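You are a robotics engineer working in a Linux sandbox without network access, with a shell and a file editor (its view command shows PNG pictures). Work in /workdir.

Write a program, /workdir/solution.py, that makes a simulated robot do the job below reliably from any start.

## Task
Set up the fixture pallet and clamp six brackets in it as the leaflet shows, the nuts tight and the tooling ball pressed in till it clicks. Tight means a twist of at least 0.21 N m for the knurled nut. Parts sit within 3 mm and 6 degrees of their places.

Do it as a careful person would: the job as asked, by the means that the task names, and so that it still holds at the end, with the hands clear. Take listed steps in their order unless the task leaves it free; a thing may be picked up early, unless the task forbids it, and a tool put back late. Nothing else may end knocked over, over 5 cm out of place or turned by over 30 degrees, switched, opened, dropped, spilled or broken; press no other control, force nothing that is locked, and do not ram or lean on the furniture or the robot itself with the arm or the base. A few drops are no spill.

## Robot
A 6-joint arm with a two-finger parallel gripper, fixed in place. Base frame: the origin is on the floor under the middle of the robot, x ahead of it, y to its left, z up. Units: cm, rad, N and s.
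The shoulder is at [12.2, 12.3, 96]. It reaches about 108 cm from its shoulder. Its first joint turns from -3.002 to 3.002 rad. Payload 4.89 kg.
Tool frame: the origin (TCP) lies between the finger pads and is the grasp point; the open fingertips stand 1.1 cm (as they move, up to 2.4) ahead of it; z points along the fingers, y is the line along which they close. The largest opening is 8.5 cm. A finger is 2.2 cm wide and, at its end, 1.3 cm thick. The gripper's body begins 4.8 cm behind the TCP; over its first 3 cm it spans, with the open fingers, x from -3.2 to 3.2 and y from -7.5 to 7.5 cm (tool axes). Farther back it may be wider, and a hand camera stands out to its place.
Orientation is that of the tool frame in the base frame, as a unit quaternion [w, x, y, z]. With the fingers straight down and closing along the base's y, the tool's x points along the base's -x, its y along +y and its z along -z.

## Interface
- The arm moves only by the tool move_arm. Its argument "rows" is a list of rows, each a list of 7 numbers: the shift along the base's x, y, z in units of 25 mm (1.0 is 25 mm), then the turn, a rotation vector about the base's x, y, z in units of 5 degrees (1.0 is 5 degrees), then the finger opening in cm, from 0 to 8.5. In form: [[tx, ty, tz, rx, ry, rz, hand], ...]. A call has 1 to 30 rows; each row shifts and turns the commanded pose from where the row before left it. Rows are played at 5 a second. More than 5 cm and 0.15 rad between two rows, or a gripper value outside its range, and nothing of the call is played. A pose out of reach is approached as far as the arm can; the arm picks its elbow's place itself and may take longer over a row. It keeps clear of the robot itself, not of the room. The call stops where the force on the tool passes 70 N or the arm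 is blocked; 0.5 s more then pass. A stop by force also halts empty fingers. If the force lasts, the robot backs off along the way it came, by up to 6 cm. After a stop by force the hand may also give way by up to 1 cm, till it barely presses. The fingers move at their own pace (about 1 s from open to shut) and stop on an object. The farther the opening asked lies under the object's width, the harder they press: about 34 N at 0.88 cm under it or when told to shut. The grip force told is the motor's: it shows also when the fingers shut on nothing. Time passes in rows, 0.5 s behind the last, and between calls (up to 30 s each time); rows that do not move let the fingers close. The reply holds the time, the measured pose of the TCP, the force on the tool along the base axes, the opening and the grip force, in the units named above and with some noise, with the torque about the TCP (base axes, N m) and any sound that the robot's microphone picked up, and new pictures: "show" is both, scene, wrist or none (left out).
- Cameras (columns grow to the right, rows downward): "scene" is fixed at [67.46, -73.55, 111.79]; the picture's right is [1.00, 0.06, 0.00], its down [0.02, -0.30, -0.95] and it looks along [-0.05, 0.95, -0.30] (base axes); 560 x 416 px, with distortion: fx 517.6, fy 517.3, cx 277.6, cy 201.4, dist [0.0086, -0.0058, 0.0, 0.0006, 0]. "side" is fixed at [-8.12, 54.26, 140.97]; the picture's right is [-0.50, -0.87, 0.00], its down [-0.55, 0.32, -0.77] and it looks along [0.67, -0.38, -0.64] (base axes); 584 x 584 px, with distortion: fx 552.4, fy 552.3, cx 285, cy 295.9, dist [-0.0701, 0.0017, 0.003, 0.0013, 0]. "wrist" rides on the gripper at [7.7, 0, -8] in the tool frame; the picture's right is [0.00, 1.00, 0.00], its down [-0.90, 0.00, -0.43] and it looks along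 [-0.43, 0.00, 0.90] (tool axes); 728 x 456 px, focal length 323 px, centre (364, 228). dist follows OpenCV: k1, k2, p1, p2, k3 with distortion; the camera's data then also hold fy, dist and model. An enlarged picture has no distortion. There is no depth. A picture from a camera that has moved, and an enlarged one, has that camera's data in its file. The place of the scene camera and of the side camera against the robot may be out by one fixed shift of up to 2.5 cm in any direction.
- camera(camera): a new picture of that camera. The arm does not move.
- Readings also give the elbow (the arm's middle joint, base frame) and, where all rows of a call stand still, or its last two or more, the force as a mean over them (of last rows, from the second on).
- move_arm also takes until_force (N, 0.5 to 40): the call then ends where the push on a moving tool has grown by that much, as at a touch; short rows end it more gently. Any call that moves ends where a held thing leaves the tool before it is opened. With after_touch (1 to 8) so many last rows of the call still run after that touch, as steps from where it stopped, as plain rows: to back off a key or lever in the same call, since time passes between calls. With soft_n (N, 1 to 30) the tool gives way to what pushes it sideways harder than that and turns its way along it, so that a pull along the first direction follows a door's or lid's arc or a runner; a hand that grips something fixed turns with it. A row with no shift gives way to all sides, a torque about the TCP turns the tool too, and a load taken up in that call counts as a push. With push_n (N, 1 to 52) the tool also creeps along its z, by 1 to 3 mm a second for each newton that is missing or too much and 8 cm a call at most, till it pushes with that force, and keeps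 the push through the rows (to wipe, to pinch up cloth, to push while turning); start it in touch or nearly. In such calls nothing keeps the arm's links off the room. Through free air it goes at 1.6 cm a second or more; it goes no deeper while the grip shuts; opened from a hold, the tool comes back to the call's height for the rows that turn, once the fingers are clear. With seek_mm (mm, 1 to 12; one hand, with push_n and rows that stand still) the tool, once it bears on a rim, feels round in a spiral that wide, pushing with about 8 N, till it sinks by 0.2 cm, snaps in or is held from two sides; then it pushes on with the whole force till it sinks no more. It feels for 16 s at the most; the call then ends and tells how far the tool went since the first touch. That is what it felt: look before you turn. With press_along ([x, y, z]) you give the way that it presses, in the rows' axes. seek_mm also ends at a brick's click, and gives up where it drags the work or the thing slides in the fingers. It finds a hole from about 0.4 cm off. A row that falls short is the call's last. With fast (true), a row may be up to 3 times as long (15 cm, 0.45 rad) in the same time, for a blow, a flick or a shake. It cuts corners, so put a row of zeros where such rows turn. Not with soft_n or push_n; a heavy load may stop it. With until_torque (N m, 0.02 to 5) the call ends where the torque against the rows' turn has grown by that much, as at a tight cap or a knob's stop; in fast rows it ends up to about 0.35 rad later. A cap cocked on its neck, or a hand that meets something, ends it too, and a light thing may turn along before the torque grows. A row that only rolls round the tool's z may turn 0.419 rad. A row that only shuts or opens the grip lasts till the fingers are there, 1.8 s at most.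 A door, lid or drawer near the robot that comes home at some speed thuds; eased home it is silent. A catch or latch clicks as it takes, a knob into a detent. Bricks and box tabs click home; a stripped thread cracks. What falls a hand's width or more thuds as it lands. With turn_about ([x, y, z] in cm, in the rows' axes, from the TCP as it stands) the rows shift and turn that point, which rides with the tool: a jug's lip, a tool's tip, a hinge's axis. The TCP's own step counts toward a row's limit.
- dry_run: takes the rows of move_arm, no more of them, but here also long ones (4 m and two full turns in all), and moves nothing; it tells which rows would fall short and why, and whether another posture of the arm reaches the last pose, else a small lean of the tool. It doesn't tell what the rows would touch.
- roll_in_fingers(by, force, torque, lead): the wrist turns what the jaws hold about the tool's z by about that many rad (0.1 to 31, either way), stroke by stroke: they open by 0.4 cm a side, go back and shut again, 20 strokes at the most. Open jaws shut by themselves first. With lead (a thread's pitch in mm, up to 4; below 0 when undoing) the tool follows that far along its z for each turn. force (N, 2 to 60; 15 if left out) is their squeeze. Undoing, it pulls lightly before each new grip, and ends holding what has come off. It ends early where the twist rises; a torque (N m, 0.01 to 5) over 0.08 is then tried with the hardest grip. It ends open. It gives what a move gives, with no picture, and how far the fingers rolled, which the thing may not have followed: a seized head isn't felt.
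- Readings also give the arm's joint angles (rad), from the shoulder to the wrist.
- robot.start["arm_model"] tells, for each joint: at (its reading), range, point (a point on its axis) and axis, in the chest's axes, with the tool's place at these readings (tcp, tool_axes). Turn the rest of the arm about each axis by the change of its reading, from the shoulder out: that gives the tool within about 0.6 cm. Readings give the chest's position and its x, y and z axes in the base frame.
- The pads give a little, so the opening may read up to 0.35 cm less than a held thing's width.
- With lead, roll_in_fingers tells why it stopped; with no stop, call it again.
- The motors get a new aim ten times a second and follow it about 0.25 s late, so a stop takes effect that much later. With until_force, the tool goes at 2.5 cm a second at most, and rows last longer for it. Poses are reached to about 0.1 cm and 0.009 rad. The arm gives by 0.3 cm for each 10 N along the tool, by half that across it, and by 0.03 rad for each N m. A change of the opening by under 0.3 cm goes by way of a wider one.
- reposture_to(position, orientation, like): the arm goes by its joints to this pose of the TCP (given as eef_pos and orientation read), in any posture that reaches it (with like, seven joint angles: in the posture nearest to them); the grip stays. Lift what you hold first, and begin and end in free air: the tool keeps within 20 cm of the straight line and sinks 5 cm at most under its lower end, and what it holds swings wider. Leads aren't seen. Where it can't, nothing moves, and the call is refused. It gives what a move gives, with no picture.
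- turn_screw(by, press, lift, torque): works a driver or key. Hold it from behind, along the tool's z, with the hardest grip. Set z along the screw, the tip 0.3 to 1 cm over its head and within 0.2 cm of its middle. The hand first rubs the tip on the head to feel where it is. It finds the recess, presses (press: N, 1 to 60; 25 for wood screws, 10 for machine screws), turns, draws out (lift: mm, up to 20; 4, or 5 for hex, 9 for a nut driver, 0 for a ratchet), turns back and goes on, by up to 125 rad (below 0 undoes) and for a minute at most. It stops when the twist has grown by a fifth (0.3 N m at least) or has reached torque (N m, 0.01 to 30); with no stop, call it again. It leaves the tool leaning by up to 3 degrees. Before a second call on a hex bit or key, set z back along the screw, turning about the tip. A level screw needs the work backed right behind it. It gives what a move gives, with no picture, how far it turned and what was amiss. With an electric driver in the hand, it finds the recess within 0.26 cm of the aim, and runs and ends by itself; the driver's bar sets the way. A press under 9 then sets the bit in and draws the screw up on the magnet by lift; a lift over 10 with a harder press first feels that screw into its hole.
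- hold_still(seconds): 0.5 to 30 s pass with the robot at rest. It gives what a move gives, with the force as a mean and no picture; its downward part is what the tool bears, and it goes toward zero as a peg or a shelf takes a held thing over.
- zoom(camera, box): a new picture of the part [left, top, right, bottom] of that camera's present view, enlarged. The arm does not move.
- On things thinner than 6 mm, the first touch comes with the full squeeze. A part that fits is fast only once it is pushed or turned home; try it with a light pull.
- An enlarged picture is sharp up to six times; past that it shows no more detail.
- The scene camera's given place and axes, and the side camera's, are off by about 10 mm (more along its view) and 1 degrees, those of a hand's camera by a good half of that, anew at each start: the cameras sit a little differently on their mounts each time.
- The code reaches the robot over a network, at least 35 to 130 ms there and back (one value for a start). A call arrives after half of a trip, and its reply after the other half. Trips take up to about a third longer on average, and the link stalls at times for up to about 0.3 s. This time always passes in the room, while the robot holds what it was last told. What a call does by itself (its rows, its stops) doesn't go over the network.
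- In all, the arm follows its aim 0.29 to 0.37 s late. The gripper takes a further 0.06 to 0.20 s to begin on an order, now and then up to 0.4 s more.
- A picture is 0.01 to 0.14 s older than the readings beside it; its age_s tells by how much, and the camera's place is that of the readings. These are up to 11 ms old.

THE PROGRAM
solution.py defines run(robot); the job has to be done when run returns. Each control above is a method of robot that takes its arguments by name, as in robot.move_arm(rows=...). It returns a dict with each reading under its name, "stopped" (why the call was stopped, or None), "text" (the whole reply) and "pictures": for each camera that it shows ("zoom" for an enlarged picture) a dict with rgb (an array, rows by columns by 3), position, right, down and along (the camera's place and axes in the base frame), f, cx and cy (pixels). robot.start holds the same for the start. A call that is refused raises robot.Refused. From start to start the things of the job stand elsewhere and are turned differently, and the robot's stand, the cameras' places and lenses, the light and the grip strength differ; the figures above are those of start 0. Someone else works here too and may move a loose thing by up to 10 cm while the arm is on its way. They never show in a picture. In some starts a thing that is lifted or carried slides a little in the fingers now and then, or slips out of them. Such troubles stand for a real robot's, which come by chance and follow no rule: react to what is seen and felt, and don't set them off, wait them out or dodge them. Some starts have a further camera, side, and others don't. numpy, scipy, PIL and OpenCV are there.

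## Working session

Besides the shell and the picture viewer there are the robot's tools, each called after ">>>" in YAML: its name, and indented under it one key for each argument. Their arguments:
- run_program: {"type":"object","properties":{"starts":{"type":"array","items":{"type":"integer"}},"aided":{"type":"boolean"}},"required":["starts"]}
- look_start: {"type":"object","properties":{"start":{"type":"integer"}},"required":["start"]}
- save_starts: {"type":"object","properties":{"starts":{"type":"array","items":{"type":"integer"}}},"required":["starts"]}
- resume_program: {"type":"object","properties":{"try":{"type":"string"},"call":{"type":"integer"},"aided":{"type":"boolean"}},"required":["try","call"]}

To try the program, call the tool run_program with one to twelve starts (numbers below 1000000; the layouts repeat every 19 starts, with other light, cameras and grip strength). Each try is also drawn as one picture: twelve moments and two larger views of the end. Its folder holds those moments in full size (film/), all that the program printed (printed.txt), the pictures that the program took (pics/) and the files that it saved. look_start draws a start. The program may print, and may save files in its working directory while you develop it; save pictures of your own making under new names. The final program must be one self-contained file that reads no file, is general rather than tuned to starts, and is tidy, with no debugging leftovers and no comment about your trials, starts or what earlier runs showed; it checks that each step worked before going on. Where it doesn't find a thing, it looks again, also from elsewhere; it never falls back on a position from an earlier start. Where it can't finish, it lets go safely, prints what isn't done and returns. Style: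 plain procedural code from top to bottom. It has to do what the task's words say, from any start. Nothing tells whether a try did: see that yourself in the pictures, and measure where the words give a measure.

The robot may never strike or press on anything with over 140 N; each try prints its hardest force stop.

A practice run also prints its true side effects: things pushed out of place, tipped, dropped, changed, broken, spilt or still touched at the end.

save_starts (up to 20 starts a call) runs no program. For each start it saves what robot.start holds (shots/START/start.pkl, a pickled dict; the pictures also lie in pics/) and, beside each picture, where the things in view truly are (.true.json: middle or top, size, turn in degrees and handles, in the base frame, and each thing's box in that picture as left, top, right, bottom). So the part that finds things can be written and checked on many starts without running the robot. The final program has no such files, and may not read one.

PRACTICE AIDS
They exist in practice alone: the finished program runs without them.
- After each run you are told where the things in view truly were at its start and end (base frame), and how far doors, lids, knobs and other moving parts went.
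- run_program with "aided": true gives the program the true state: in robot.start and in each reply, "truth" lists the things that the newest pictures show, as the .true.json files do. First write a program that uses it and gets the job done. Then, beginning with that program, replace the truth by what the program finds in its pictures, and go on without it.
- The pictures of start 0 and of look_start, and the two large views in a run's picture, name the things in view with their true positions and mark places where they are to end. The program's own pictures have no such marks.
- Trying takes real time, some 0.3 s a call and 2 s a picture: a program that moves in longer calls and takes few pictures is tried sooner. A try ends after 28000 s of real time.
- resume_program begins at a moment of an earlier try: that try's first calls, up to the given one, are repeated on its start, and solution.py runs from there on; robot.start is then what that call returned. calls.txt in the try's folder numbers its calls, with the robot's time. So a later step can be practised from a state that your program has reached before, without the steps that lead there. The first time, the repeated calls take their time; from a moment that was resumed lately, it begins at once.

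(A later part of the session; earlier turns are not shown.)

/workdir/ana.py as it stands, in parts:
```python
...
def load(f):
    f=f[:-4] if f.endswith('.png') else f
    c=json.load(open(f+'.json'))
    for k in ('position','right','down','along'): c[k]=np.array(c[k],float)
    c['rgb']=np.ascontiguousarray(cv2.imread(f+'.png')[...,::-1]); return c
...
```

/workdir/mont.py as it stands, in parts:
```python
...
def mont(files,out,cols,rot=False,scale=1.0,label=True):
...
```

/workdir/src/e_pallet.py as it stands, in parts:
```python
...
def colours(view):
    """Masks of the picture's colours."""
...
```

>>> run_program:
  starts: [1,2,3,4,5,6,7,8,9]

```text
start 1: the program ran to its end; ended at 56 s after 26 calls; force stops 0; side effects: none; picture: runs/007_start1/film.png
truly, at the start (base frame, cm): twin nest middle [63.1, 40.8, 75.7], turned 61.0 degrees; pallet bracket middle [31.8, 53.8, 75.8], turned -147.0 degrees; pallet bracket middle [44.3, 65.5, 75.8], turned -109.0 degrees; strap clamp middle [73.4, 6.1, 74.6], turned -4.0 degrees; thick washer middle [79.5, 10.3, 76.0], turned -45.0 degrees; twin nest middle [70.7, 29.7, 75.7], turned -31.0 degrees; pallet bracket middle [38.2, 40.9, 76.2], turned 127.0 degrees; pallet bracket middle [59.3, 52.8, 75.8], turned -83.0 degrees; strap clamp middle [75.9, 21.0, 74.6], turned 78.0 degrees; thick washer middle [83.1, 6.7, 76.0], turned -45.0 degrees; twin nest middle [85.9, 25.1, 75.7], turned 142.0 degrees; pallet bracket middle [24.4, 46.5, 75.8], turned -106.0 degrees; pallet bracket middle [46.0, 46.6, 76.2], turned -120.0 degrees; strap clamp middle [81.9, -6.9, 74.6], turned 166.0 degrees; thick washer middle [86.6, 3.2, 76.0], turned -45.0 degrees; knurled nut middle [94.9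, 5.3, 74.9], turned 29.0 degrees
truly, at the end (base frame, cm): twin nest middle [63.1, 40.8, 75.7], turned 61.0 degrees; pallet bracket middle [31.8, 53.8, 75.8], turned -147.0 degrees; pallet bracket middle [44.3, 65.5, 75.8], turned -109.0 degrees; strap clamp middle [73.4, 6.1, 74.6], turned -4.0 degrees; thick washer middle [79.5, 10.3, 76.0], turned -45.0 degrees; twin nest middle [70.7, 29.7, 75.7], turned -31.0 degrees; pallet bracket middle [38.2, 40.9, 76.2], turned 127.0 degrees; pallet bracket middle [59.3, 52.8, 75.8], turned -83.0 degrees; strap clamp middle [75.9, 21.0, 74.6], turned 78.0 degrees; thick washer middle [83.1, 6.7, 76.0], turned -45.0 degrees; twin nest middle [85.9, 25.1, 75.7], turned 142.0 degrees; pallet bracket middle [24.4, 46.5, 75.8], turned -106.0 degrees; pallet bracket middle [46.0, 46.6, 76.2], turned -120.0 degrees; strap clamp middle [81.9, -6.9, 74.6], turned 166.0 degrees; thick washer middle [86.6, 3.2, 76.0], turned -45.0 degrees; knurled nut middle [94.9, 5.3, 74.9], turned 29.0 degrees

start 2: the program ran to its end; ended at 54 s after 26 calls; force stops 0; side effects: none; picture: runs/007_start2/film.png
truly, at the start (base frame, cm): twin nest middle [64.7, 57.2, 75.7], turned -47.0 degrees; pallet bracket middle [38.3, 42.0, 75.8], turned -122.0 degrees; pallet bracket middle [46.0, 35.4, 75.8], turned -165.0 degrees; strap clamp middle [58.9, 21.0, 74.6], turned -53.0 degrees; thick washer middle [79.5, 24.4, 76.0], turned -45.0 degrees; twin nest middle [72.7, 47.7, 75.7], turned -44.0 degrees; pallet bracket middle [38.4, 57.6, 76.2], turned -54.0 degrees; pallet bracket middle [23.1, 59.7, 75.8], turned 153.0 degrees; strap clamp middle [86.7, 8.3, 74.6], turned 59.0 degrees; thick washer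 middle [83.1, 20.9, 76.0], turned -45.0 degrees; twin nest middle [99.2, 28.2, 75.7], turned -32.0 degrees; pallet bracket middle [59.7, 66.3, 75.8], turned -132.0 degrees; pallet bracket middle [36.8, 72.2, 75.8], turned -173.0 degrees; strap clamp middle [71.9, 16.1, 74.6], turned -159.0 degrees; thick washer middle [86.6, 17.3, 76.0], turned -45.0 degrees; knurled nut middle [83.2, 49.3, 74.9], turned 174.0 degrees
truly, at the end (base frame, cm): twin nest middle [64.7, 57.2, 75.7], turned -47.0 degrees; pallet bracket middle [38.3, 42.0, 75.8], turned -122.0 degrees; pallet bracket middle [46.0, 35.4, 75.8], turned -165.0 degrees; strap clamp middle [58.9, 21.0, 74.6], turned -53.0 degrees; thick washer middle [79.5, 24.4, 76.0], turned -45.0 degrees; twin nest middle [72.7, 47.7, 75.7], turned -44.0 degrees; pallet bracket middle [38.4, 57.6, 76.2], turned -54.0 degrees; pallet bracket middle [23.1, 59.7, 75.8], turned 153.0 degrees; strap clamp middle [86.7, 8.3, 74.6], turned 59.0 degrees; thick washer middle [83.1, 20.9, 76.0], turned -45.0 degrees; twin nest middle [99.2, 28.2, 75.7], turned -32.0 degrees; pallet bracket middle [59.7, 66.3, 75.8], turned -132.0 degrees; pallet bracket middle [36.8, 72.2, 75.8], turned -173.0 degrees; strap clamp middle [71.9, 16.1, 74.6], turned -159.0 degrees; thick washer middle [86.6, 17.3, 76.0], turned -45.0 degrees; knurled nut middle [83.2, 49.3, 74.9], turned 174.0 degrees

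start 3: the program ran to its end; ended at 56 s after 26 calls; force stops 0; side effects: none; picture: runs/007_start3/film.png
truly, at the start (base frame, cm): twin nest middle [62.2, 47.7, 75.7], turned 138.0 degrees; pallet bracket middle [39.7, 55.7, 76.2], turned 127.0 degrees; pallet bracket middle [34.5, 64.2, 75.8], turned -98.0 degrees; strap clamp middle [70.6, 10.0, 74.6], turned 41.0 degrees; thick washer middle [79.5, 17.3, 76.0], turned -45.0 degrees; twin nest middle [73.2, 42.4, 75.7], turned -60.0 degrees; pallet bracket middle [63.3, 56.7, 75.8], turned 45.0 degrees; pallet bracket middle [55.1, 63.5, 75.8], turned -170.0 degrees; strap clamp middle [75.7, 5.6, 74.6], turned 37.0 degrees; thick washer middle [83.1, 13.8, 76.0], turned -45.0 degrees; twin nest middle [107.0, 32.0, 75.7], turned -94.0 degrees; pallet bracket middle [36.7, 46.5, 76.2], turned 31.0 degrees; pallet bracket middle [41.6, 31.6, 75.8], turned 34.0 degrees; strap clamp middle [79.5, 31.4, 74.6], turned 5.0 degrees; thick washer middle [86.6, 10.3, 76.0], turned -45.0 degrees; knurled nut middle [83.9, 23.3, 74.9], turned -26.0 degrees
truly, at the end (base frame, cm): twin nest middle [62.2, 47.7, 75.7], turned 138.0 degrees; pallet bracket middle [39.7, 55.7, 76.2], turned 127.0 degrees; pallet bracket middle [34.5, 64.2, 75.8], turned -98.0 degrees; strap clamp middle [70.6, 10.0, 74.6], turned 41.0 degrees; thick washer middle [79.5, 17.3, 76.0], turned -45.0 degrees; twin nest middle [73.2, 42.4, 75.7], turned -60.0 degrees; pallet bracket middle [63.3, 56.7, 75.8], turned 45.0 degrees; pallet bracket middle [55.1, 63.5, 75.8], turned -170.0 degrees; strap clamp middle [75.7, 5.6, 74.6], turned 37.0 degrees; thick washer middle [83.1, 13.8, 76.0], turned -45.0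 degrees; twin nest middle [107.0, 32.0, 75.7], turned -94.0 degrees; pallet bracket middle [36.7, 46.5, 76.2], turned 31.0 degrees; pallet bracket middle [41.6, 31.6, 75.8], turned 34.0 degrees; strap clamp middle [79.5, 31.4, 74.6], turned 5.0 degrees; thick washer middle [86.6, 10.3, 76.0], turned -45.0 degrees; knurled nut middle [83.9, 23.3, 74.9], turned -26.0 degrees

start 4: the program ran to its end; ended at 55 s after 26 calls; force stops 0; side effects: none; picture: runs/007_start4/film.png
truly, at the start (base frame, cm): twin nest middle [64.3, 56.1, 75.7], turned 121.0 degrees; pallet bracket middle [35.4, 59.4, 76.2], turned -50.0 degrees; pallet bracket middle [31.3, 66.5, 75.8], turned 158.0 degrees; strap clamp middle [73.7, 14.4, 74.6], turned 11.0 degrees; thick washer middle [79.5, 24.4, 76.0], turned -45.0 degrees; twin nest middle [72.3, 46.7, 75.7], turned -58.0 degrees; pallet bracket middle [54.7, 72.0, 75.8], turned -166.0 degrees; pallet bracket middle [41.9, 80.3, 75.8], turned -6.0 degrees; strap clamp middle [78.8, 5.3, 74.6], turned -27.0 degrees; thick washer middle [83.1, 20.9, 76.0], turned -45.0 degrees; twin nest middle [82.7, 36.8, 75.7], turned 34.0 degrees; pallet bracket middle [36.2, 45.1, 75.8], turned 44.0 degrees; pallet bracket middle [25.6, 62.4, 75.8], turned 49.0 degrees; strap clamp middle [85.3, 10.4, 74.6], turned 2.0 degrees; thick washer middle [86.6, 17.3, 76.0], turned -45.0 degrees; knurled nut middle [62.6, 44.7, 74.9], turned -118.0 degrees
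truly, at the end (base frame, cm): twin nest middle [64.3, 56.1, 75.7], turned 121.0 degrees; pallet bracket middle [35.4, 59.4, 76.2], turned -50.0 degrees; pallet bracket middle [31.3, 66.5, 75.8], turned 158.0 degrees; strap clamp middle [73.7, 14.4, 74.6], turned 11.0 degrees; thick washer middle [79.5, 24.4, 76.0], turned -45.0 degrees; twin nest middle [72.3, 46.7, 75.7], turned -58.0 degrees; pallet bracket middle [54.7, 72.0, 75.8], turned -166.0 degrees; pallet bracket middle [41.9, 80.3, 75.8], turned -6.0 degrees; strap clamp middle [78.8, 5.3, 74.6], turned -27.0 degrees; thick washer middle [83.1, 20.9, 76.0], turned -45.0 degrees; twin nest middle [82.7, 36.8, 75.7], turned 34.0 degrees; pallet bracket middle [36.2, 45.1, 75.8], turned 44.0 degrees; pallet bracket middle [25.6, 62.4, 75.8], turned 49.0 degrees; strap clamp middle [85.3, 10.4, 74.6], turned 2.0 degrees; thick washer middle [86.6, 17.3, 76.0], turned -45.0 degrees; knurled nut middle [62.6, 44.7, 74.9], turned -118.0 degrees

start 5: the program ran to its end; ended at 52 s after 26 calls; force stops 0; side effects: none; picture: runs/007_start5/film.png
truly, at the start (base frame, cm): twin nest middle [57.1, 59.4, 75.7], turned -145.0 degrees; pallet bracket middle [53.6, 71.3, 75.8], turned 144.0 degrees; pallet bracket middle [45.3, 54.9, 75.8], turned 134.0 degrees; strap clamp middle [58.0, 22.8, 74.6], turned -43.0 degrees; thick washer middle [76.0, 27.9, 76.0], turned -45.0 degrees; twin nest middle [67.3, 52.7, 75.7], turned -43.0 degrees; pallet bracket middle [35.1, 59.6, 76.2], turned -45.0 degrees; pallet bracket middle [25.5, 68.7, 75.8], turned 130.0 degrees; strap clamp middle [72.0, 17.9, 74.6], turned 66.0 degrees; thick washer middle [79.5, 24.4, 76.0], turned -45.0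 degrees; twin nest middle [74.3, 41.8, 75.7], turned -57.0 degrees; pallet bracket middle [33.1, 75.1, 75.8], turned -41.0 degrees; pallet bracket middle [26.1, 57.9, 75.8], turned -138.0 degrees; strap clamp middle [75.1, 11.6, 74.6], turned 43.0 degrees; thick washer middle [83.1, 20.9, 76.0], turned -45.0 degrees; knurled nut middle [81.5, 36.1, 74.9], turned -27.0 degrees
truly, at the end (base frame, cm): twin nest middle [57.1, 59.4, 75.7], turned -145.0 degrees; pallet bracket middle [53.6, 71.3, 75.8], turned 144.0 degrees; pallet bracket middle [45.3, 54.9, 75.8], turned 134.0 degrees; strap clamp middle [58.0, 22.8, 74.6], turned -43.0 degrees; thick washer middle [76.0, 27.9, 76.0], turned -45.0 degrees; twin nest middle [67.3, 52.7, 75.7], turned -43.0 degrees; pallet bracket middle [35.1, 59.6, 76.2], turned -45.0 degrees; pallet bracket middle [25.5, 68.7, 75.8], turned 130.0 degrees; strap clamp middle [72.0, 17.9, 74.6], turned 66.0 degrees; thick washer middle [79.5, 24.4, 76.0], turned -45.0 degrees; twin nest middle [74.3, 41.8, 75.7], turned -57.0 degrees; pallet bracket middle [33.1, 75.1, 75.8], turned -41.0 degrees; pallet bracket middle [26.1, 57.9, 75.8], turned -138.0 degrees; strap clamp middle [75.1, 11.6, 74.6], turned 43.0 degrees; thick washer middle [83.1, 20.9, 76.0], turned -45.0 degrees; knurled nut middle [81.5, 36.1, 74.9], turned -27.0 degrees

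start 6: the program ran to its end; ended at 52 s after 26 calls; force stops 0; side effects: none; picture: runs/007_start6/film.png
truly, at the start (base frame, cm): twin nest middle [51.4, 53.2, 75.7], turned -115.0 degrees; pallet bracket middle [23.6, 50.7, 75.8], turned 23.0 degrees; pallet bracket middle [35.1, 64.6, 76.2], turned 124.0 degrees; strap clamp middle [64.8, 16.1, 74.6], turned -171.0 degrees; thick washer middle [72.5, 24.4, 76.0], turned -45.0 degrees; twin nest middle [66.2, 47.4, 75.7], turned 52.0 degrees; pallet bracket middle [27.6, 57.4, 76.2], turned -88.0 degrees; pallet bracket middle [52.9, 66.1, 75.8], turned 91.0 degrees; strap clamp middle [80.0, 26.7, 74.6], turned -88.0 degrees; thick washer middle [76.0, 20.9, 76.0], turned -45.0 degrees; twin nest middle [76.8, 39.2, 75.7], turned 135.0 degrees; pallet bracket middle [35.4, 52.3, 76.2], turned -42.0 degrees; pallet bracket middle [41.4, 59.3, 76.2], turned -133.0 degrees; strap clamp middle [74.2, 9.7, 74.6], turned -136.0 degrees; thick washer middle [79.5, 17.3, 76.0], turned -45.0 degrees; knurled nut middle [87.3, 23.1, 74.9], turned 31.0 degrees
truly, at the end (base frame, cm): twin nest middle [51.4, 53.2, 75.7], turned -115.0 degrees; pallet bracket middle [23.6, 50.7, 75.8], turned 23.0 degrees; pallet bracket middle [35.1, 64.6, 76.2], turned 124.0 degrees; strap clamp middle [64.8, 16.1, 74.6], turned -171.0 degrees; thick washer middle [72.5, 24.4, 76.0], turned -45.0 degrees; twin nest middle [66.2, 47.4, 75.7], turned 52.0 degrees; pallet bracket middle [27.6, 57.4, 76.2], turned -88.0 degrees; pallet bracket middle [52.9, 66.1, 75.8], turned 91.0 degrees; strap clamp middle [80.0, 26.7, 74.6], turned -88.0 degrees; thick washer middle [76.0, 20.9, 76.0], turned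 -45.0 degrees; twin nest middle [76.8, 39.2, 75.7], turned 135.0 degrees; pallet bracket middle [35.4, 52.3, 76.2], turned -42.0 degrees; pallet bracket middle [41.4, 59.3, 76.2], turned -133.0 degrees; strap clamp middle [74.2, 9.7, 74.6], turned -136.0 degrees; thick washer middle [79.5, 17.3, 76.0], turned -45.0 degrees; knurled nut middle [87.3, 23.1, 74.9], turned 31.0 degrees

start 7: the program ran to its end; ended at 54 s after 26 calls; force stops 0; side effects: none; picture: runs/007_start7/film.png
truly, at the start (base frame, cm): twin nest middle [53.0, 46.2, 75.7], turned -37.0 degrees; pallet bracket middle [28.0, 65.0, 75.8], turned 97.0 degrees; pallet bracket middle [32.8, 46.7, 76.2], turned 61.0 degrees; strap clamp middle [65.0, 11.9, 74.6], turned 33.0 degrees; thick washer middle [72.5, 17.3, 76.0], turned -45.0 degrees; twin nest middle [65.4, 39.4, 75.7], turned 154.0 degrees; pallet bracket middle [18.1, 53.4, 75.8], turned 121.0 degrees; pallet bracket middle [38.8, 69.1, 75.8], turned -142.0 degrees; strap clamp middle [69.5, 7.4, 74.6], turned 45.0 degrees; thick washer middle [76.0, 13.8, 76.0], turned -45.0 degrees; twin nest middle [78.2, 30.1, 75.7], turned 7.0 degrees; pallet bracket middle [46.0, 62.8, 75.8], turned -57.0 degrees; pallet bracket middle [52.0, 58.8, 75.8], turned -150.0 degrees; strap clamp middle [72.4, -0.3, 74.6], turned 151.0 degrees; thick washer middle [79.6, 10.2, 76.0], turned -43.0 degrees; knurled nut middle [92.7, 24.5, 74.9], turned 23.0 degrees
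truly, at the end (base frame, cm): twin nest middle [53.0, 46.2, 75.7], turned -37.0 degrees; pallet bracket middle [28.0, 65.0, 75.8], turned 97.0 degrees; pallet bracket middle [32.8, 46.7, 76.2], turned 61.0 degrees; strap clamp middle [65.0, 11.9, 74.6], turned 33.0 degrees; thick washer middle [72.5, 17.3, 76.0], turned -45.0 degrees; twin nest middle [65.4, 39.4, 75.7], turned 154.0 degrees; pallet bracket middle [18.1, 53.4, 75.8], turned 121.0 degrees; pallet bracket middle [38.8, 69.1, 75.8], turned -142.0 degrees; strap clamp middle [69.5, 7.4, 74.6], turned 45.0 degrees; thick washer middle [76.0, 13.8, 76.0], turned -45.0 degrees; twin nest middle [78.2, 30.1, 75.7], turned 7.0 degrees; pallet bracket middle [46.0, 62.8, 75.8], turned -57.0 degrees; pallet bracket middle [52.0, 58.8, 75.8], turned -150.0 degrees; strap clamp middle [72.4, -0.3, 74.6], turned 151.0 degrees; thick washer middle [79.6, 10.2, 76.0], turned -43.0 degrees; knurled nut middle [92.7, 24.5, 74.9], turned 23.0 degrees

start 8: the program ran to its end; ended at 52 s after 26 calls; force stops 0; side effects: none; picture: runs/007_start8/film.png
truly, at the start (base frame, cm): twin nest middle [50.4, 55.6, 75.7], turned -133.0 degrees; pallet bracket middle [21.7, 62.2, 75.8], turned -107.0 degrees; pallet bracket middle [41.3, 63.7, 75.8], turned -27.0 degrees; strap clamp middle [77.3, 15.0, 74.6], turned 139.0 degrees; thick washer middle [68.9, 13.8, 76.0], turned -45.0 degrees; twin nest middle [64.1, 33.9, 75.7], turned 42.0 degrees; pallet bracket middle [39.2, 19.4, 75.8], turned -132.0 degrees; pallet bracket middle [26.3, 34.6, 75.8], turned 15.0 degrees; strap clamp middle [81.5, 1.8, 74.6], turned 99.0 degrees; thick washer middle [72.5, 10.3, 76.0], turned -45.0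 degrees; twin nest middle [66.6, 21.8, 75.7], turned 130.0 degrees; pallet bracket middle [36.6, 55.7, 76.2], turned 29.0 degrees; pallet bracket middle [24.2, 46.1, 76.2], turned 136.0 degrees; strap clamp middle [68.2, -3.8, 74.6], turned -132.0 degrees; thick washer middle [76.0, 6.7, 76.0], turned -45.0 degrees; knurled nut middle [63.0, 1.9, 74.9], turned 175.0 degrees
truly, at the end (base frame, cm): twin nest middle [50.4, 55.6, 75.7], turned -133.0 degrees; pallet bracket middle [21.7, 62.2, 75.8], turned -107.0 degrees; pallet bracket middle [41.3, 63.7, 75.8], turned -27.0 degrees; strap clamp middle [77.3, 15.0, 74.6], turned 139.0 degrees; thick washer middle [68.9, 13.8, 76.0], turned -45.0 degrees; twin nest middle [64.1, 33.9, 75.7], turned 42.0 degrees; pallet bracket middle [39.2, 19.4, 75.8], turned -132.0 degrees; pallet bracket middle [26.3, 34.6, 75.8], turned 15.0 degrees; strap clamp middle [81.5, 1.8, 74.6], turned 99.0 degrees; thick washer middle [72.5, 10.3, 76.0], turned -45.0 degrees; twin nest middle [66.6, 21.8, 75.7], turned 130.0 degrees; pallet bracket middle [36.6, 55.7, 76.2], turned 29.0 degrees; pallet bracket middle [24.2, 46.1, 76.2], turned 136.0 degrees; strap clamp middle [68.2, -3.8, 74.6], turned -132.0 degrees; thick washer middle [76.0, 6.7, 76.0], turned -45.0 degrees; knurled nut middle [63.0, 1.9, 74.9], turned 175.0 degrees

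start 9: the program ran to its end; ended at 53 s after 26 calls; force stops 0; side effects: none; picture: runs/007_start9/film.png
truly, at the start (base frame, cm): twin nest middle [59.0, 61.6, 75.7], turned 117.0 degrees; pallet bracket middle [37.5, 51.4, 76.2], turned 149.0 degrees; pallet bracket middle [28.4, 57.5, 75.8], turned 35.0 degrees; strap clamp middle [71.3, 10.0, 74.6], turned 45.0 degrees; thick washer middle [79.5, 17.3, 76.0], turned -45.0 degrees; twin nest middle [65.5, 43.8, 75.7], turned -146.0 degrees; pallet bracket middle [53.0, 70.7, 75.8], turned 150.0 degrees; pallet bracket middle [69.7, 53.2, 75.8], turned 51.0 degrees; strap clamp middle [75.9, 6.6, 74.6], turned 43.0 degrees; thick washer middle [83.0, 13.8, 76.0], turned -46.0 degrees; twin nest middle [75.3, 32.1, 75.7], turned -111.0 degrees; pallet bracket middle [45.3, 28.9, 75.8], turned -114.0 degrees; pallet bracket middle [46.9, 52.5, 76.2], turned -132.0 degrees; strap clamp middle [89.8, 32.2, 74.6], turned -102.0 degrees; thick washer middle [86.6, 10.3, 76.0], turned -45.0 degrees; knurled nut middle [97.0, 29.4, 74.9], turned -156.0 degrees
truly, at the end (base frame, cm): twin nest middle [59.0, 61.6, 75.7], turned 117.0 degrees; pallet bracket middle [37.5, 51.4, 76.2], turned 149.0 degrees; pallet bracket middle [28.4, 57.5, 75.8], turned 35.0 degrees; strap clamp middle [71.3, 10.0, 74.6], turned 45.0 degrees; thick washer middle [79.5, 17.3, 76.0], turned -45.0 degrees; twin nest middle [65.5, 43.8, 75.7], turned -146.0 degrees; pallet bracket middle [53.0, 70.7, 75.8], turned 150.0 degrees; pallet bracket middle [69.7, 53.2, 75.8], turned 51.0 degrees; strap clamp middle [75.9, 6.6, 74.6], turned 43.0 degrees; thick washer middle [83.0, 13.8, 76.0], turned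 -46.0 degrees; twin nest middle [75.3, 32.1, 75.7], turned -111.0 degrees; pallet bracket middle [45.3, 28.9, 75.8], turned -114.0 degrees; pallet bracket middle [46.9, 52.5, 76.2], turned -132.0 degrees; strap clamp middle [89.8, 32.2, 74.6], turned -102.0 degrees; thick washer middle [86.6, 10.3, 76.0], turned -45.0 degrees; knurled nut middle [97.0, 29.4, 74.9], turned -156.0 degrees
```

>>> run_program:
  starts: [10,11,12,13,14,15,16,17,18]

```text
start 10: the program ran to its end; ended at 53 s after 26 calls; force stops 0; side effects: none; picture: runs/008_start10/film.png
truly, at the start (base frame, cm): twin nest middle [61.8, 40.7, 75.7], turned -41.0 degrees; pallet bracket middle [39.1, 47.3, 76.2], turned 69.0 degrees; pallet bracket middle [24.6, 47.0, 75.8], turned 148.0 degrees; strap clamp middle [47.8, 19.2, 74.6], turned 111.0 degrees; thick washer middle [79.5, 10.3, 76.0], turned -45.0 degrees; twin nest middle [67.9, 31.3, 75.7], turned 30.0 degrees; pallet bracket middle [27.9, 39.8, 75.8], turned -142.0 degrees; pallet bracket middle [57.7, 54.7, 75.8], turned 119.0 degrees; strap clamp middle [71.1, -4.3, 74.6], turned -46.0 degrees; thick washer middle [83.1, 6.7, 76.0], turned -45.0 degrees; twin nest middle [77.1, 24.0, 75.7], turned 20.0 degrees; pallet bracket middle [37.3, 29.0, 75.8], turned 33.0 degrees; pallet bracket middle [46.9, 48.0, 76.2], turned 41.0 degrees; strap clamp middle [88.0, -5.4, 74.6], turned -66.0 degrees; thick washer middle [86.6, 3.2, 76.0], turned -45.0 degrees; knurled nut middle [77.0, -0.7, 74.9], turned 24.0 degrees
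truly, at the end (base frame, cm): twin nest middle [61.8, 40.7, 75.7], turned -41.0 degrees; pallet bracket middle [39.1, 47.3, 76.2], turned 69.0 degrees; pallet bracket middle [24.6, 47.0, 75.8], turned 148.0 degrees; strap clamp middle [47.8, 19.2, 74.6], turned 111.0 degrees; thick washer middle [79.5, 10.3, 76.0], turned -45.0 degrees; twin nest middle [67.9, 31.3, 75.7], turned 30.0 degrees; pallet bracket middle [27.9, 39.8, 75.8], turned -142.0 degrees; pallet bracket middle [57.7, 54.7, 75.8], turned 119.0 degrees; strap clamp middle [71.1, -4.3, 74.6], turned -46.0 degrees; thick washer middle [83.1, 6.7, 76.0], turned -45.0 degrees; twin nest middle [77.1, 24.0, 75.7], turned 20.0 degrees; pallet bracket middle [37.3, 29.0, 75.8], turned 33.0 degrees; pallet bracket middle [46.9, 48.0, 76.2], turned 41.0 degrees; strap clamp middle [88.0, -5.4, 74.6], turned -66.0 degrees; thick washer middle [86.6, 3.2, 76.0], turned -45.0 degrees; knurled nut middle [77.0, -0.7, 74.9], turned 24.0 degrees

start 11: the program ran to its end; ended at 53 s after 26 calls; force stops 0; side effects: none; picture: runs/008_start11/film.png
truly, at the start (base frame, cm): twin nest middle [58.8, 44.9, 75.7], turned -27.0 degrees; pallet bracket middle [21.3, 39.0, 75.8], turned 13.0 degrees; pallet bracket middle [34.9, 52.8, 76.2], turned -43.0 degrees; strap clamp middle [68.4, 25.9, 74.6], turned 45.0 degrees; thick washer middle [72.5, 10.3, 76.0], turned -45.0 degrees; twin nest middle [64.3, 34.3, 75.7], turned -45.0 degrees; pallet bracket middle [47.9, 60.2, 75.8], turned -163.0 degrees; pallet bracket middle [36.2, 66.0, 75.8], turned 72.0 degrees; strap clamp middle [70.6, -1.0, 74.6], turned 35.0 degrees; thick washer middle [76.0, 6.7, 76.0], turned -45.0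 degrees; twin nest middle [81.1, 26.2, 75.7], turned -167.0 degrees; pallet bracket middle [26.7, 58.6, 75.8], turned 44.0 degrees; pallet bracket middle [37.3, 48.9, 76.2], turned -50.0 degrees; strap clamp middle [56.5, 3.1, 74.6], turned -39.0 degrees; thick washer middle [79.5, 3.2, 76.0], turned -45.0 degrees; knurled nut middle [94.3, 16.6, 74.9], turned -46.0 degrees
truly, at the end (base frame, cm): twin nest middle [58.8, 44.9, 75.7], turned -27.0 degrees; pallet bracket middle [21.3, 39.0, 75.8], turned 13.0 degrees; pallet bracket middle [34.9, 52.8, 76.2], turned -43.0 degrees; strap clamp middle [68.4, 25.9, 74.6], turned 45.0 degrees; thick washer middle [72.5, 10.3, 76.0], turned -45.0 degrees; twin nest middle [64.3, 34.3, 75.7], turned -45.0 degrees; pallet bracket middle [47.9, 60.2, 75.8], turned -163.0 degrees; pallet bracket middle [36.2, 66.0, 75.8], turned 72.0 degrees; strap clamp middle [70.6, -1.0, 74.6], turned 35.0 degrees; thick washer middle [76.0, 6.7, 76.0], turned -45.0 degrees; twin nest middle [81.1, 26.2, 75.7], turned -167.0 degrees; pallet bracket middle [26.7, 58.6, 75.8], turned 44.0 degrees; pallet bracket middle [37.3, 48.9, 76.2], turned -50.0 degrees; strap clamp middle [56.5, 3.1, 74.6], turned -39.0 degrees; thick washer middle [79.5, 3.2, 76.0], turned -45.0 degrees; knurled nut middle [94.3, 16.6, 74.9], turned -46.0 degrees

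start 12: the program ran to its end; ended at 51 s after 26 calls; force stops 0; side effects: none; picture: runs/008_start12/film.png
truly, at the start (base frame, cm): twin nest middle [47.8, 48.1, 75.7], turned -42.0 degrees; pallet bracket middle [50.2, 63.4, 75.8], turned 20.0 degrees; pallet bracket middle [21.9, 50.2, 76.2], turned 5.0 degrees; strap clamp middle [54.8, 9.2, 74.6], turned -47.0 degrees; thick washer middle [65.4, 17.3, 76.0], turned -45.0 degrees; twin nest middle [55.1, 38.3, 75.7], turned 80.0 degrees; pallet bracket middle [16.3, 60.2, 75.8], turned -17.0 degrees; pallet bracket middle [23.2, 65.8, 75.8], turned -44.0 degrees; strap clamp middle [62.9, 6.4, 74.6], turned -124.0 degrees; thick washer middle [68.9, 13.8, 76.0], turned -45.0 degrees; twin nest middle [66.0, 32.0, 75.7], turned 140.0 degrees; pallet bracket middle [53.8, 54.9, 75.8], turned 32.0 degrees; pallet bracket middle [30.7, 69.7, 75.8], turned 47.0 degrees; strap clamp middle [77.7, 6.0, 74.6], turned -164.0 degrees; thick washer middle [72.5, 10.3, 76.0], turned -45.0 degrees; knurled nut middle [60.2, 47.3, 74.9], turned 79.0 degrees
truly, at the end (base frame, cm): twin nest middle [47.8, 48.1, 75.7], turned -42.0 degrees; pallet bracket middle [50.2, 63.4, 75.8], turned 20.0 degrees; pallet bracket middle [21.9, 50.2, 76.2], turned 5.0 degrees; strap clamp middle [54.8, 9.2, 74.6], turned -47.0 degrees; thick washer middle [65.4, 17.3, 76.0], turned -45.0 degrees; twin nest middle [55.1, 38.3, 75.7], turned 80.0 degrees; pallet bracket middle [16.3, 60.2, 75.8], turned -17.0 degrees; pallet bracket middle [23.2, 65.8, 75.8], turned -44.0 degrees; strap clamp middle [62.9, 6.4, 74.6], turned -124.0 degrees; thick washer middle [68.9, 13.8, 76.0], turned -45.0 degrees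; twin nest middle [66.0, 32.0, 75.7], turned 140.0 degrees; pallet bracket middle [53.8, 54.9, 75.8], turned 32.0 degrees; pallet bracket middle [30.7, 69.7, 75.8], turned 47.0 degrees; strap clamp middle [77.7, 6.0, 74.6], turned -164.0 degrees; thick washer middle [72.5, 10.3, 76.0], turned -45.0 degrees; knurled nut middle [60.2, 47.3, 74.9], turned 79.0 degrees

start 13: the program ran to its end; ended at 57 s after 26 calls; force stops 0; side effects: none; picture: runs/008_start13/film.png
truly, at the start (base frame, cm): twin nest middle [70.1, 42.4, 75.7], turned 124.0 degrees; pallet bracket middle [36.5, 31.2, 75.8], turned 24.0 degrees; pallet bracket middle [48.1, 45.8, 76.2], turned 116.0 degrees; strap clamp middle [96.3, 7.3, 74.6], turned 97.0 degrees; thick washer middle [83.1, 6.7, 76.0], turned -45.0 degrees; twin nest middle [62.6, 34.0, 75.7], turned -138.0 degrees; pallet bracket middle [44.0, 36.4, 76.2], turned -123.0 degrees; pallet bracket middle [38.3, 55.4, 75.8], turned 158.0 degrees; strap clamp middle [80.7, -5.0, 74.6], turned 31.0 degrees; thick washer middle [86.6, 3.2, 76.0], turned -45.0 degrees; twin nest middle [84.0, 24.2, 75.7], turned -108.0 degrees; pallet bracket middle [70.4, 24.1, 75.8], turned -168.0 degrees; pallet bracket middle [53.4, 56.2, 75.8], turned 21.0 degrees; strap clamp middle [85.1, -9.6, 74.6], turned 43.0 degrees; thick washer middle [90.2, -0.2, 76.0], turned -36.0 degrees; knurled nut middle [75.9, 34.8, 74.9], turned 31.0 degrees
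truly, at the end (base frame, cm): twin nest middle [70.1, 42.4, 75.7], turned 124.0 degrees; pallet bracket middle [36.5, 31.2, 75.8], turned 24.0 degrees; pallet bracket middle [48.1, 45.8, 76.2], turned 116.0 degrees; strap clamp middle [96.3, 7.3, 74.6], turned 97.0 degrees; thick washer middle [83.1, 6.7, 76.0], turned -45.0 degrees; twin nest middle [62.6, 34.0, 75.7], turned -138.0 degrees; pallet bracket middle [44.0, 36.4, 76.2], turned -123.0 degrees; pallet bracket middle [38.3, 55.4, 75.8], turned 158.0 degrees; strap clamp middle [80.7, -5.0, 74.6], turned 31.0 degrees; thick washer middle [86.6, 3.2, 76.0], turned -45.0 degrees; twin nest middle [84.0, 24.2, 75.7], turned -108.0 degrees; pallet bracket middle [70.4, 24.1, 75.8], turned -168.0 degrees; pallet bracket middle [53.4, 56.2, 75.8], turned 21.0 degrees; strap clamp middle [85.1, -9.6, 74.6], turned 43.0 degrees; thick washer middle [90.2, -0.2, 76.0], turned -36.0 degrees; knurled nut middle [75.9, 34.8, 74.9], turned 31.0 degrees

start 14: the program ran to its end; ended at 53 s after 26 calls; force stops 0; side effects: none; picture: runs/008_start14/film.png
truly, at the start (base frame, cm): twin nest middle [50.4, 35.3, 75.7], turned -37.0 degrees; pallet bracket middle [30.8, 24.3, 75.8], turned 176.0 degrees; pallet bracket middle [23.3, 55.1, 75.8], turned -54.0 degrees; strap clamp middle [61.2, 1.8, 74.6], turned -58.0 degrees; thick washer middle [68.9, 6.7, 76.0], turned -45.0 degrees; twin nest middle [64.9, 30.3, 75.7], turned 29.0 degrees; pallet bracket middle [14.3, 43.9, 75.8], turned -3.0 degrees; pallet bracket middle [55.3, 45.1, 75.8], turned 98.0 degrees; strap clamp middle [67.2, -6.8, 74.6], turned 28.0 degrees; thick washer middle [72.5, 3.3, 76.0], turned -44.0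 degrees; twin nest middle [74.3, 18.1, 75.7], turned 153.0 degrees; pallet bracket middle [23.2, 31.5, 75.8], turned -132.0 degrees; pallet bracket middle [44.9, 51.0, 75.8], turned -126.0 degrees; strap clamp middle [81.4, 4.4, 74.6], turned 146.0 degrees; thick washer middle [77.5, -1.7, 75.1], turned -50.0 degrees; knurled nut middle [53.2, 1.1, 74.9], turned -39.0 degrees
truly, at the end (base frame, cm): twin nest middle [50.4, 35.3, 75.7], turned -37.0 degrees; pallet bracket middle [30.8, 24.3, 75.8], turned 176.0 degrees; pallet bracket middle [23.3, 55.1, 75.8], turned -54.0 degrees; strap clamp middle [61.2, 1.8, 74.6], turned -58.0 degrees; thick washer middle [68.9, 6.7, 76.0], turned -45.0 degrees; twin nest middle [64.9, 30.3, 75.7], turned 29.0 degrees; pallet bracket middle [14.3, 43.9, 75.8], turned -3.0 degrees; pallet bracket middle [55.3, 45.1, 75.8], turned 98.0 degrees; strap clamp middle [67.2, -6.8, 74.6], turned 28.0 degrees; thick washer middle [72.5, 3.3, 76.0], turned -44.0 degrees; twin nest middle [74.3, 18.1, 75.7], turned 153.0 degrees; pallet bracket middle [23.2, 31.5, 75.8], turned -132.0 degrees; pallet bracket middle [44.9, 51.0, 75.8], turned -126.0 degrees; strap clamp middle [81.4, 4.4, 74.6], turned 146.0 degrees; thick washer middle [77.5, -1.7, 75.1], turned -50.0 degrees; knurled nut middle [53.2, 1.1, 74.9], turned -39.0 degrees

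start 15: the program ran to its end; ended at 51 s after 26 calls; force stops 0; side effects: none; picture: runs/008_start15/film.png
truly, at the start (base frame, cm): twin nest middle [64.9, 51.8, 75.7], turned 62.0 degrees; pallet bracket middle [40.6, 55.5, 76.2], turned 17.0 degrees; pallet bracket middle [35.3, 63.3, 75.8], turned -19.0 degrees; strap clamp middle [83.0, 4.5, 74.6], turned 10.0 degrees; thick washer middle [83.1, 20.9, 76.0], turned -45.0 degrees; twin nest middle [77.1, 48.0, 75.7], turned -43.0 degrees; pallet bracket middle [52.0, 78.9, 75.8], turned -79.0 degrees; pallet bracket middle [58.8, 66.5, 75.8], turned -87.0 degrees; strap clamp middle [73.5, 12.2, 74.6], turned 115.0 degrees; thick washer middle [86.6, 17.3, 76.0], turned -45.0 degrees; twin nest middle [85.9, 33.8, 75.7], turned -49.0 degrees; pallet bracket middle [47.6, 62.3, 76.2], turned 4.0 degrees; pallet bracket middle [38.3, 41.7, 75.8], turned -126.0 degrees; strap clamp middle [91.1, 22.9, 74.6], turned 148.0 degrees; thick washer middle [90.2, 13.8, 76.0], turned -45.0 degrees; knurled nut middle [107.6, 30.1, 74.9], turned -40.0 degrees
truly, at the end (base frame, cm): twin nest middle [64.9, 51.8, 75.7], turned 62.0 degrees; pallet bracket middle [40.6, 55.5, 76.2], turned 17.0 degrees; pallet bracket middle [35.3, 63.3, 75.8], turned -19.0 degrees; strap clamp middle [83.0, 4.5, 74.6], turned 10.0 degrees; thick washer middle [83.1, 20.9, 76.0], turned -45.0 degrees; twin nest middle [77.1, 48.0, 75.7], turned -43.0 degrees; pallet bracket middle [52.0, 78.9, 75.8], turned -79.0 degrees; pallet bracket middle [58.8, 66.5, 75.8], turned -87.0 degrees; strap clamp middle [73.5, 12.2, 74.6], turned 115.0 degrees; thick washer middle [86.6, 17.3, 76.0], turned -45.0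 degrees; twin nest middle [85.9, 33.8, 75.7], turned -49.0 degrees; pallet bracket middle [47.6, 62.3, 76.2], turned 4.0 degrees; pallet bracket middle [38.3, 41.7, 75.8], turned -126.0 degrees; strap clamp middle [91.1, 22.9, 74.6], turned 148.0 degrees; thick washer middle [90.2, 13.8, 76.0], turned -45.0 degrees; knurled nut middle [107.6, 30.1, 74.9], turned -40.0 degrees

start 16: the program ran to its end; ended at 52 s after 26 calls; force stops 0; side effects: none; picture: runs/008_start16/film.png
truly, at the start (base frame, cm): twin nest middle [58.8, 43.2, 75.7], turned -15.0 degrees; pallet bracket middle [41.5, 19.1, 75.8], turned -106.0 degrees; pallet bracket middle [32.0, 63.8, 75.8], turned -25.0 degrees; strap clamp middle [63.4, 4.4, 74.6], turned 38.0 degrees; thick washer middle [72.5, 10.3, 76.0], turned -45.0 degrees; twin nest middle [63.2, 29.5, 75.7], turned -146.0 degrees; pallet bracket middle [30.1, 43.8, 76.2], turned 9.0 degrees; pallet bracket middle [50.6, 53.2, 75.8], turned -58.0 degrees; strap clamp middle [67.0, -2.0, 74.6], turned 49.0 degrees; thick washer middle [76.0, 6.7, 76.0], turned -45.0 degrees; twin nest middle [76.0, 20.6, 75.7], turned 25.0 degrees; pallet bracket middle [40.0, 47.4, 76.2], turned 82.0 degrees; pallet bracket middle [29.2, 30.8, 75.8], turned -115.0 degrees; strap clamp middle [73.5, -7.5, 74.6], turned 52.0 degrees; thick washer middle [79.5, 3.2, 76.0], turned -45.0 degrees; knurled nut middle [89.3, 21.2, 74.9], turned -132.0 degrees
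truly, at the end (base frame, cm): twin nest middle [58.8, 43.2, 75.7], turned -15.0 degrees; pallet bracket middle [41.5, 19.1, 75.8], turned -106.0 degrees; pallet bracket middle [32.0, 63.8, 75.8], turned -25.0 degrees; strap clamp middle [63.4, 4.4, 74.6], turned 38.0 degrees; thick washer middle [72.5, 10.3, 76.0], turned -45.0 degrees; twin nest middle [63.2, 29.5, 75.7], turned -146.0 degrees; pallet bracket middle [30.1, 43.8, 76.2], turned 9.0 degrees; pallet bracket middle [50.6, 53.2, 75.8], turned -58.0 degrees; strap clamp middle [67.0, -2.0, 74.6], turned 49.0 degrees; thick washer middle [76.0, 6.7, 76.0], turned -45.0 degrees; twin nest middle [76.0, 20.6, 75.7], turned 25.0 degrees; pallet bracket middle [40.0, 47.4, 76.2], turned 82.0 degrees; pallet bracket middle [29.2, 30.8, 75.8], turned -115.0 degrees; strap clamp middle [73.5, -7.5, 74.6], turned 52.0 degrees; thick washer middle [79.5, 3.2, 76.0], turned -45.0 degrees; knurled nut middle [89.3, 21.2, 74.9], turned -132.0 degrees

start 17: the program ran to its end; ended at 71 s after 36 calls; force stops 0; side effects: none; picture: runs/008_start17/film.png
truly, at the start (base frame, cm): twin nest middle [61.4, 55.6, 75.7], turned 15.0 degrees; pallet bracket middle [33.9, 56.6, 76.2], turned 39.0 degrees; pallet bracket middle [61.0, 70.2, 75.8], turned -48.0 degrees; strap clamp middle [69.2, 12.5, 74.6], turned 57.0 degrees; thick washer middle [76.0, 20.9, 76.0], turned -45.0 degrees; twin nest middle [68.9, 45.6, 75.7], turned -46.0 degrees; pallet bracket middle [22.1, 52.0, 75.8], turned -112.0 degrees; pallet bracket middle [39.3, 36.1, 75.8], turned 31.0 degrees; strap clamp middle [74.0, 2.5, 74.6], turned 44.0 degrees; thick washer middle [79.5, 17.3, 76.0], turned -45.0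 degrees; twin nest middle [74.3, 33.5, 75.7], turned -98.0 degrees; pallet bracket middle [39.0, 48.7, 76.2], turned -42.0 degrees; pallet bracket middle [42.0, 57.3, 76.2], turned 98.0 degrees; strap clamp middle [84.6, 4.4, 74.6], turned -152.0 degrees; thick washer middle [83.1, 13.8, 76.0], turned -45.0 degrees; knurled nut middle [78.9, 7.5, 74.9], turned 115.0 degrees
truly, at the end (base frame, cm): twin nest middle [61.4, 55.6, 75.7], turned 15.0 degrees; pallet bracket middle [33.9, 56.6, 76.2], turned 39.0 degrees; pallet bracket middle [61.0, 70.2, 75.8], turned -48.0 degrees; strap clamp middle [69.2, 12.5, 74.6], turned 57.0 degrees; thick washer middle [76.0, 20.9, 76.0], turned -45.0 degrees; twin nest middle [68.9, 45.6, 75.7], turned -46.0 degrees; pallet bracket middle [22.1, 52.0, 75.8], turned -112.0 degrees; pallet bracket middle [39.3, 36.1, 75.8], turned 31.0 degrees; strap clamp middle [74.0, 2.5, 74.6], turned 44.0 degrees; thick washer middle [79.5, 17.3, 76.0], turned -45.0 degrees; twin nest middle [74.3, 33.5, 75.7], turned -98.0 degrees; pallet bracket middle [39.0, 48.7, 76.2], turned -42.0 degrees; pallet bracket middle [42.0, 57.3, 76.2], turned 98.0 degrees; strap clamp middle [84.6, 4.4, 74.6], turned -152.0 degrees; thick washer middle [83.1, 13.8, 76.0], turned -45.0 degrees; knurled nut middle [78.9, 7.5, 74.9], turned 115.0 degrees

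start 18: the program ran to its end; ended at 53 s after 26 calls; force stops 0; side effects: none; picture: runs/008_start18/film.png
truly, at the start (base frame, cm): twin nest middle [56.2, 36.4, 75.7], turned -163.0 degrees; pallet bracket middle [53.2, 52.7, 75.8], turned -89.0 degrees; pallet bracket middle [32.2, 54.0, 75.8], turned -85.0 degrees; strap clamp middle [84.4, 4.4, 74.6], turned -12.0 degrees; thick washer middle [72.5, 3.2, 76.0], turned -45.0 degrees; twin nest middle [62.0, 24.4, 75.7], turned 61.0 degrees; pallet bracket middle [21.4, 31.3, 75.8], turned 69.0 degrees; pallet bracket middle [33.2, 39.0, 76.2], turned 170.0 degrees; strap clamp middle [66.7, -4.2, 74.6], turned 31.0 degrees; thick washer middle [76.0, -0.3, 76.0], turned -45.0 degrees; twin nest middle [69.4, 14.7, 75.7], turned 140.0 degrees; pallet bracket middle [35.4, 31.0, 76.2], turned -42.0 degrees; pallet bracket middle [22.5, 46.2, 75.8], turned -65.0 degrees; strap clamp middle [71.8, -14.5, 74.6], turned -22.0 degrees; thick washer middle [79.6, -3.9, 76.0], turned -45.0 degrees; knurled nut middle [49.0, 5.2, 74.9], turned -29.0 degrees
truly, at the end (base frame, cm): twin nest middle [56.2, 36.4, 75.7], turned -163.0 degrees; pallet bracket middle [53.2, 52.7, 75.8], turned -89.0 degrees; pallet bracket middle [32.2, 54.0, 75.8], turned -85.0 degrees; strap clamp middle [84.4, 4.4, 74.6], turned -12.0 degrees; thick washer middle [72.5, 3.2, 76.0], turned -45.0 degrees; twin nest middle [62.0, 24.4, 75.7], turned 61.0 degrees; pallet bracket middle [21.4, 31.3, 75.8], turned 69.0 degrees; pallet bracket middle [33.2, 39.0, 76.2], turned 170.0 degrees; strap clamp middle [66.7, -4.2, 74.6], turned 31.0 degrees; thick washer middle [76.0, -0.3, 76.0], turned -45.0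 degrees; twin nest middle [69.4, 14.7, 75.7], turned 140.0 degrees; pallet bracket middle [35.4, 31.0, 76.2], turned -42.0 degrees; pallet bracket middle [22.5, 46.2, 75.8], turned -65.0 degrees; strap clamp middle [71.8, -14.5, 74.6], turned -22.0 degrees; thick washer middle [79.6, -3.9, 76.0], turned -45.0 degrees; knurled nut middle [49.0, 5.2, 74.9], turned -29.0 degrees
```

```bash
cd /workdir; for d in $(ls -d runs/0{07..24}_* 2>/dev/null); do echo $d $(sed -n 3p $d/log.txt) $(grep -c '^None' $d/log.txt); done
```

```text
runs/007_start1 True [0.99 0.79 0.96 0.98 0.98] [58.172 20.719 76.206] -44.934218550780436 [0.302 0.076 0.485] [-0.008 0.001 -0.001] [ 0.077 -0.167 -0.014] 6
runs/007_start2 True [0.99 0.79 0.96 0.97 0.98] [58.238 34.832 76.236] -44.827610401200324 [-0.981 -0.207 -0.102] [-0.005 0.005 -0.007] [ 0.014 -0.138 -0.014] 6
runs/007_start3 True [0.99 0.77 0.97 0.97 0.99] [58.203 27.803 76.231] -44.860231633564844 [-0.195 0.229 0.318] [ 0.004 -0.006 -0.001] [ 0.045 -0.147 -0.011] 6
runs/007_start4 True [0.99 0.88 0.9 0.99 0.99] [58.168 34.884 76.24 ] -44.910261753841944 [0.152 0.243 0.1 ] [0.011 0.002 0.001] [ 0.064 0.158 -0.023] 6
runs/007_start5 True [0.99 0.84 0.98 0.99 0.98] [54.659 38.381 76.263] -44.838573270493626 [-0.096 0.122 0.236] [-0.004 -0.003 -0.008] [ 0.064 -0.166 -0.012] 6
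runs/007_start6 True [0.99 0.84 0.89 1. 0.98] [51.094 34.867 76.233] -44.83381804939325 [ 0.425 -0.903 0.345] [-0.007 0.001 0.009] [-0.142 0.02 -0.01 ] 6
runs/007_start7 True [0.99 0.86 0.98 0.99 0.94] [51.17 27.765 76.221] -44.59602708005581 [-0.171 0.326 0.135] [ 0.006 -0.001 0.001] [ 0.02 -0.121 -0.006] 6
runs/007_start8 True [0.99 0.89 0.96 0.98 0.98] [47.584 24.244 76.252] -45.13031271776563 [-0.036 0.437 -0.612] [-0.003 -0.002 -0.004] [-0.15 0.1 -0.006] 6
runs/007_start9 True [0.99 0.88 0.96 0.99 0.99] [58.231 27.797 76.263] -44.894912032026696 [-0.507 0.149 0.403] [ 0.006 -0.004 -0.007] [ 0.138 -0.006 -0.018] 6
runs/008_start10 True [0.99 0.96 0.95 0.97 0.95] [58.197 20.738 76.248] -44.910243135867425 [ 0.598 -0.122 0.107] [-0.005 -0.005 -0. ] [ 0.147 0.088 -0.018] 6
runs/008_start11 True [1. 0.84 0.96 0.98 0.99] [51.126 20.719 76.204] -44.97890554405544 [ 0.516 0.076 -0.887] [-0. -0.008 0. ] [-0.028 0.157 -0.015] 6
runs/008_start12 True [0.98 0.93 0.99 0.98 0.94] [44.037 27.806 76.274] -44.796768103358076 [ 0.049 -0.184 0.158] [ 0.007 -0.001 0.004] [0.098 0.083 0.005] 6
runs/008_start13 True [0.99 0.9 0.94 0.98 0.98] [61.76 17.186 76.245] -45.10190638147232 [0.166 0.107 1.157] [-0.007 0.009 0.004] [-0.117 0.104 -0.017] 6
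runs/008_start14 True [0.99 0.79 0.89 0.97 0.99] [47.556 17.177 76.236] -44.96972384636562 [ 0.168 0.596 -0.514] [-0.009 -0.002 0.006] [ 0.122 -0.098 -0.016] 6
runs/008_start15 True [0.99 0.93 0.88 0.95 0.98] [61.753 31.335 76.252] -44.96773838269786 [ 0.253 -0.092 -0.873] [0.001 0.003 0.006] [-0.165 0.067 -0.022] 6
runs/008_start16 True [0.99 0.89 0.96 0.99 0.97] [51.124 20.784 76.223] -45.227979482010355 [-0.36 0.02 0.599] [0.004 0.001 0.002] [-0.109 0.099 -0.014] 6
runs/008_start17 True [0.99 0.91 0.96 0.98 0.98] [54.669 31.377 76.221] -45.06322870834675 [-0.056 0.129 0.069] [ 0.006 0.002 -0.017] [ 0.147 0.049 -0.021] 6
runs/008_start18 True [1. 0.9 0.97 0.98 0.98] [51.144 13.658 76.232] -44.987965392937625 [-0.401 -0.467 -0.087] [-0. -0.002 0.005] [-0.03 0.124 -0.019] 6
```

```bash
cd /workdir
cat >> dev.py <<'EOF'
import pickle,mont
def survey_data(i):
    d=glob.glob(f'/workdir/runs/00[678]_start{i}/survey.pkl')[0]; s=pickle.load(open(d,'rb'))
    T=json.load(open(f'/workdir/shots/{i}/pics/000_scene.true.json'))['things']
    return s['cell'],s['views'],T
def bgr(v): return np.ascontiguousarray(v['rgb'][...,::-1])
EOF
cat > t4.py <<'EOF'
from dev import *
ims=[]
for i,ks in ((12,(0,2,3)),(6,(1,4,5))):
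    cell,V,T=survey_data(i)
    ims+=[bgr(V[k]) for k in ks]
    for k in ks:
        c=colours(V[k]); im=np.zeros_like(V[k]['rgb'])
        for n,col in (('green',(0,120,0)),('blue',(255,0,0)),('red',(0,0,255)),('orange',(0,160,255))): im[c[n]]=col
        im[c['grey']]=V[k]['rgb'].mean(2)[c['grey']][:,None]
        ims.append(im)
mont.mont(ims,'tmp/a.png',3,True,.75)
EOF
python3 t4.py
```

```text
(no output)
```

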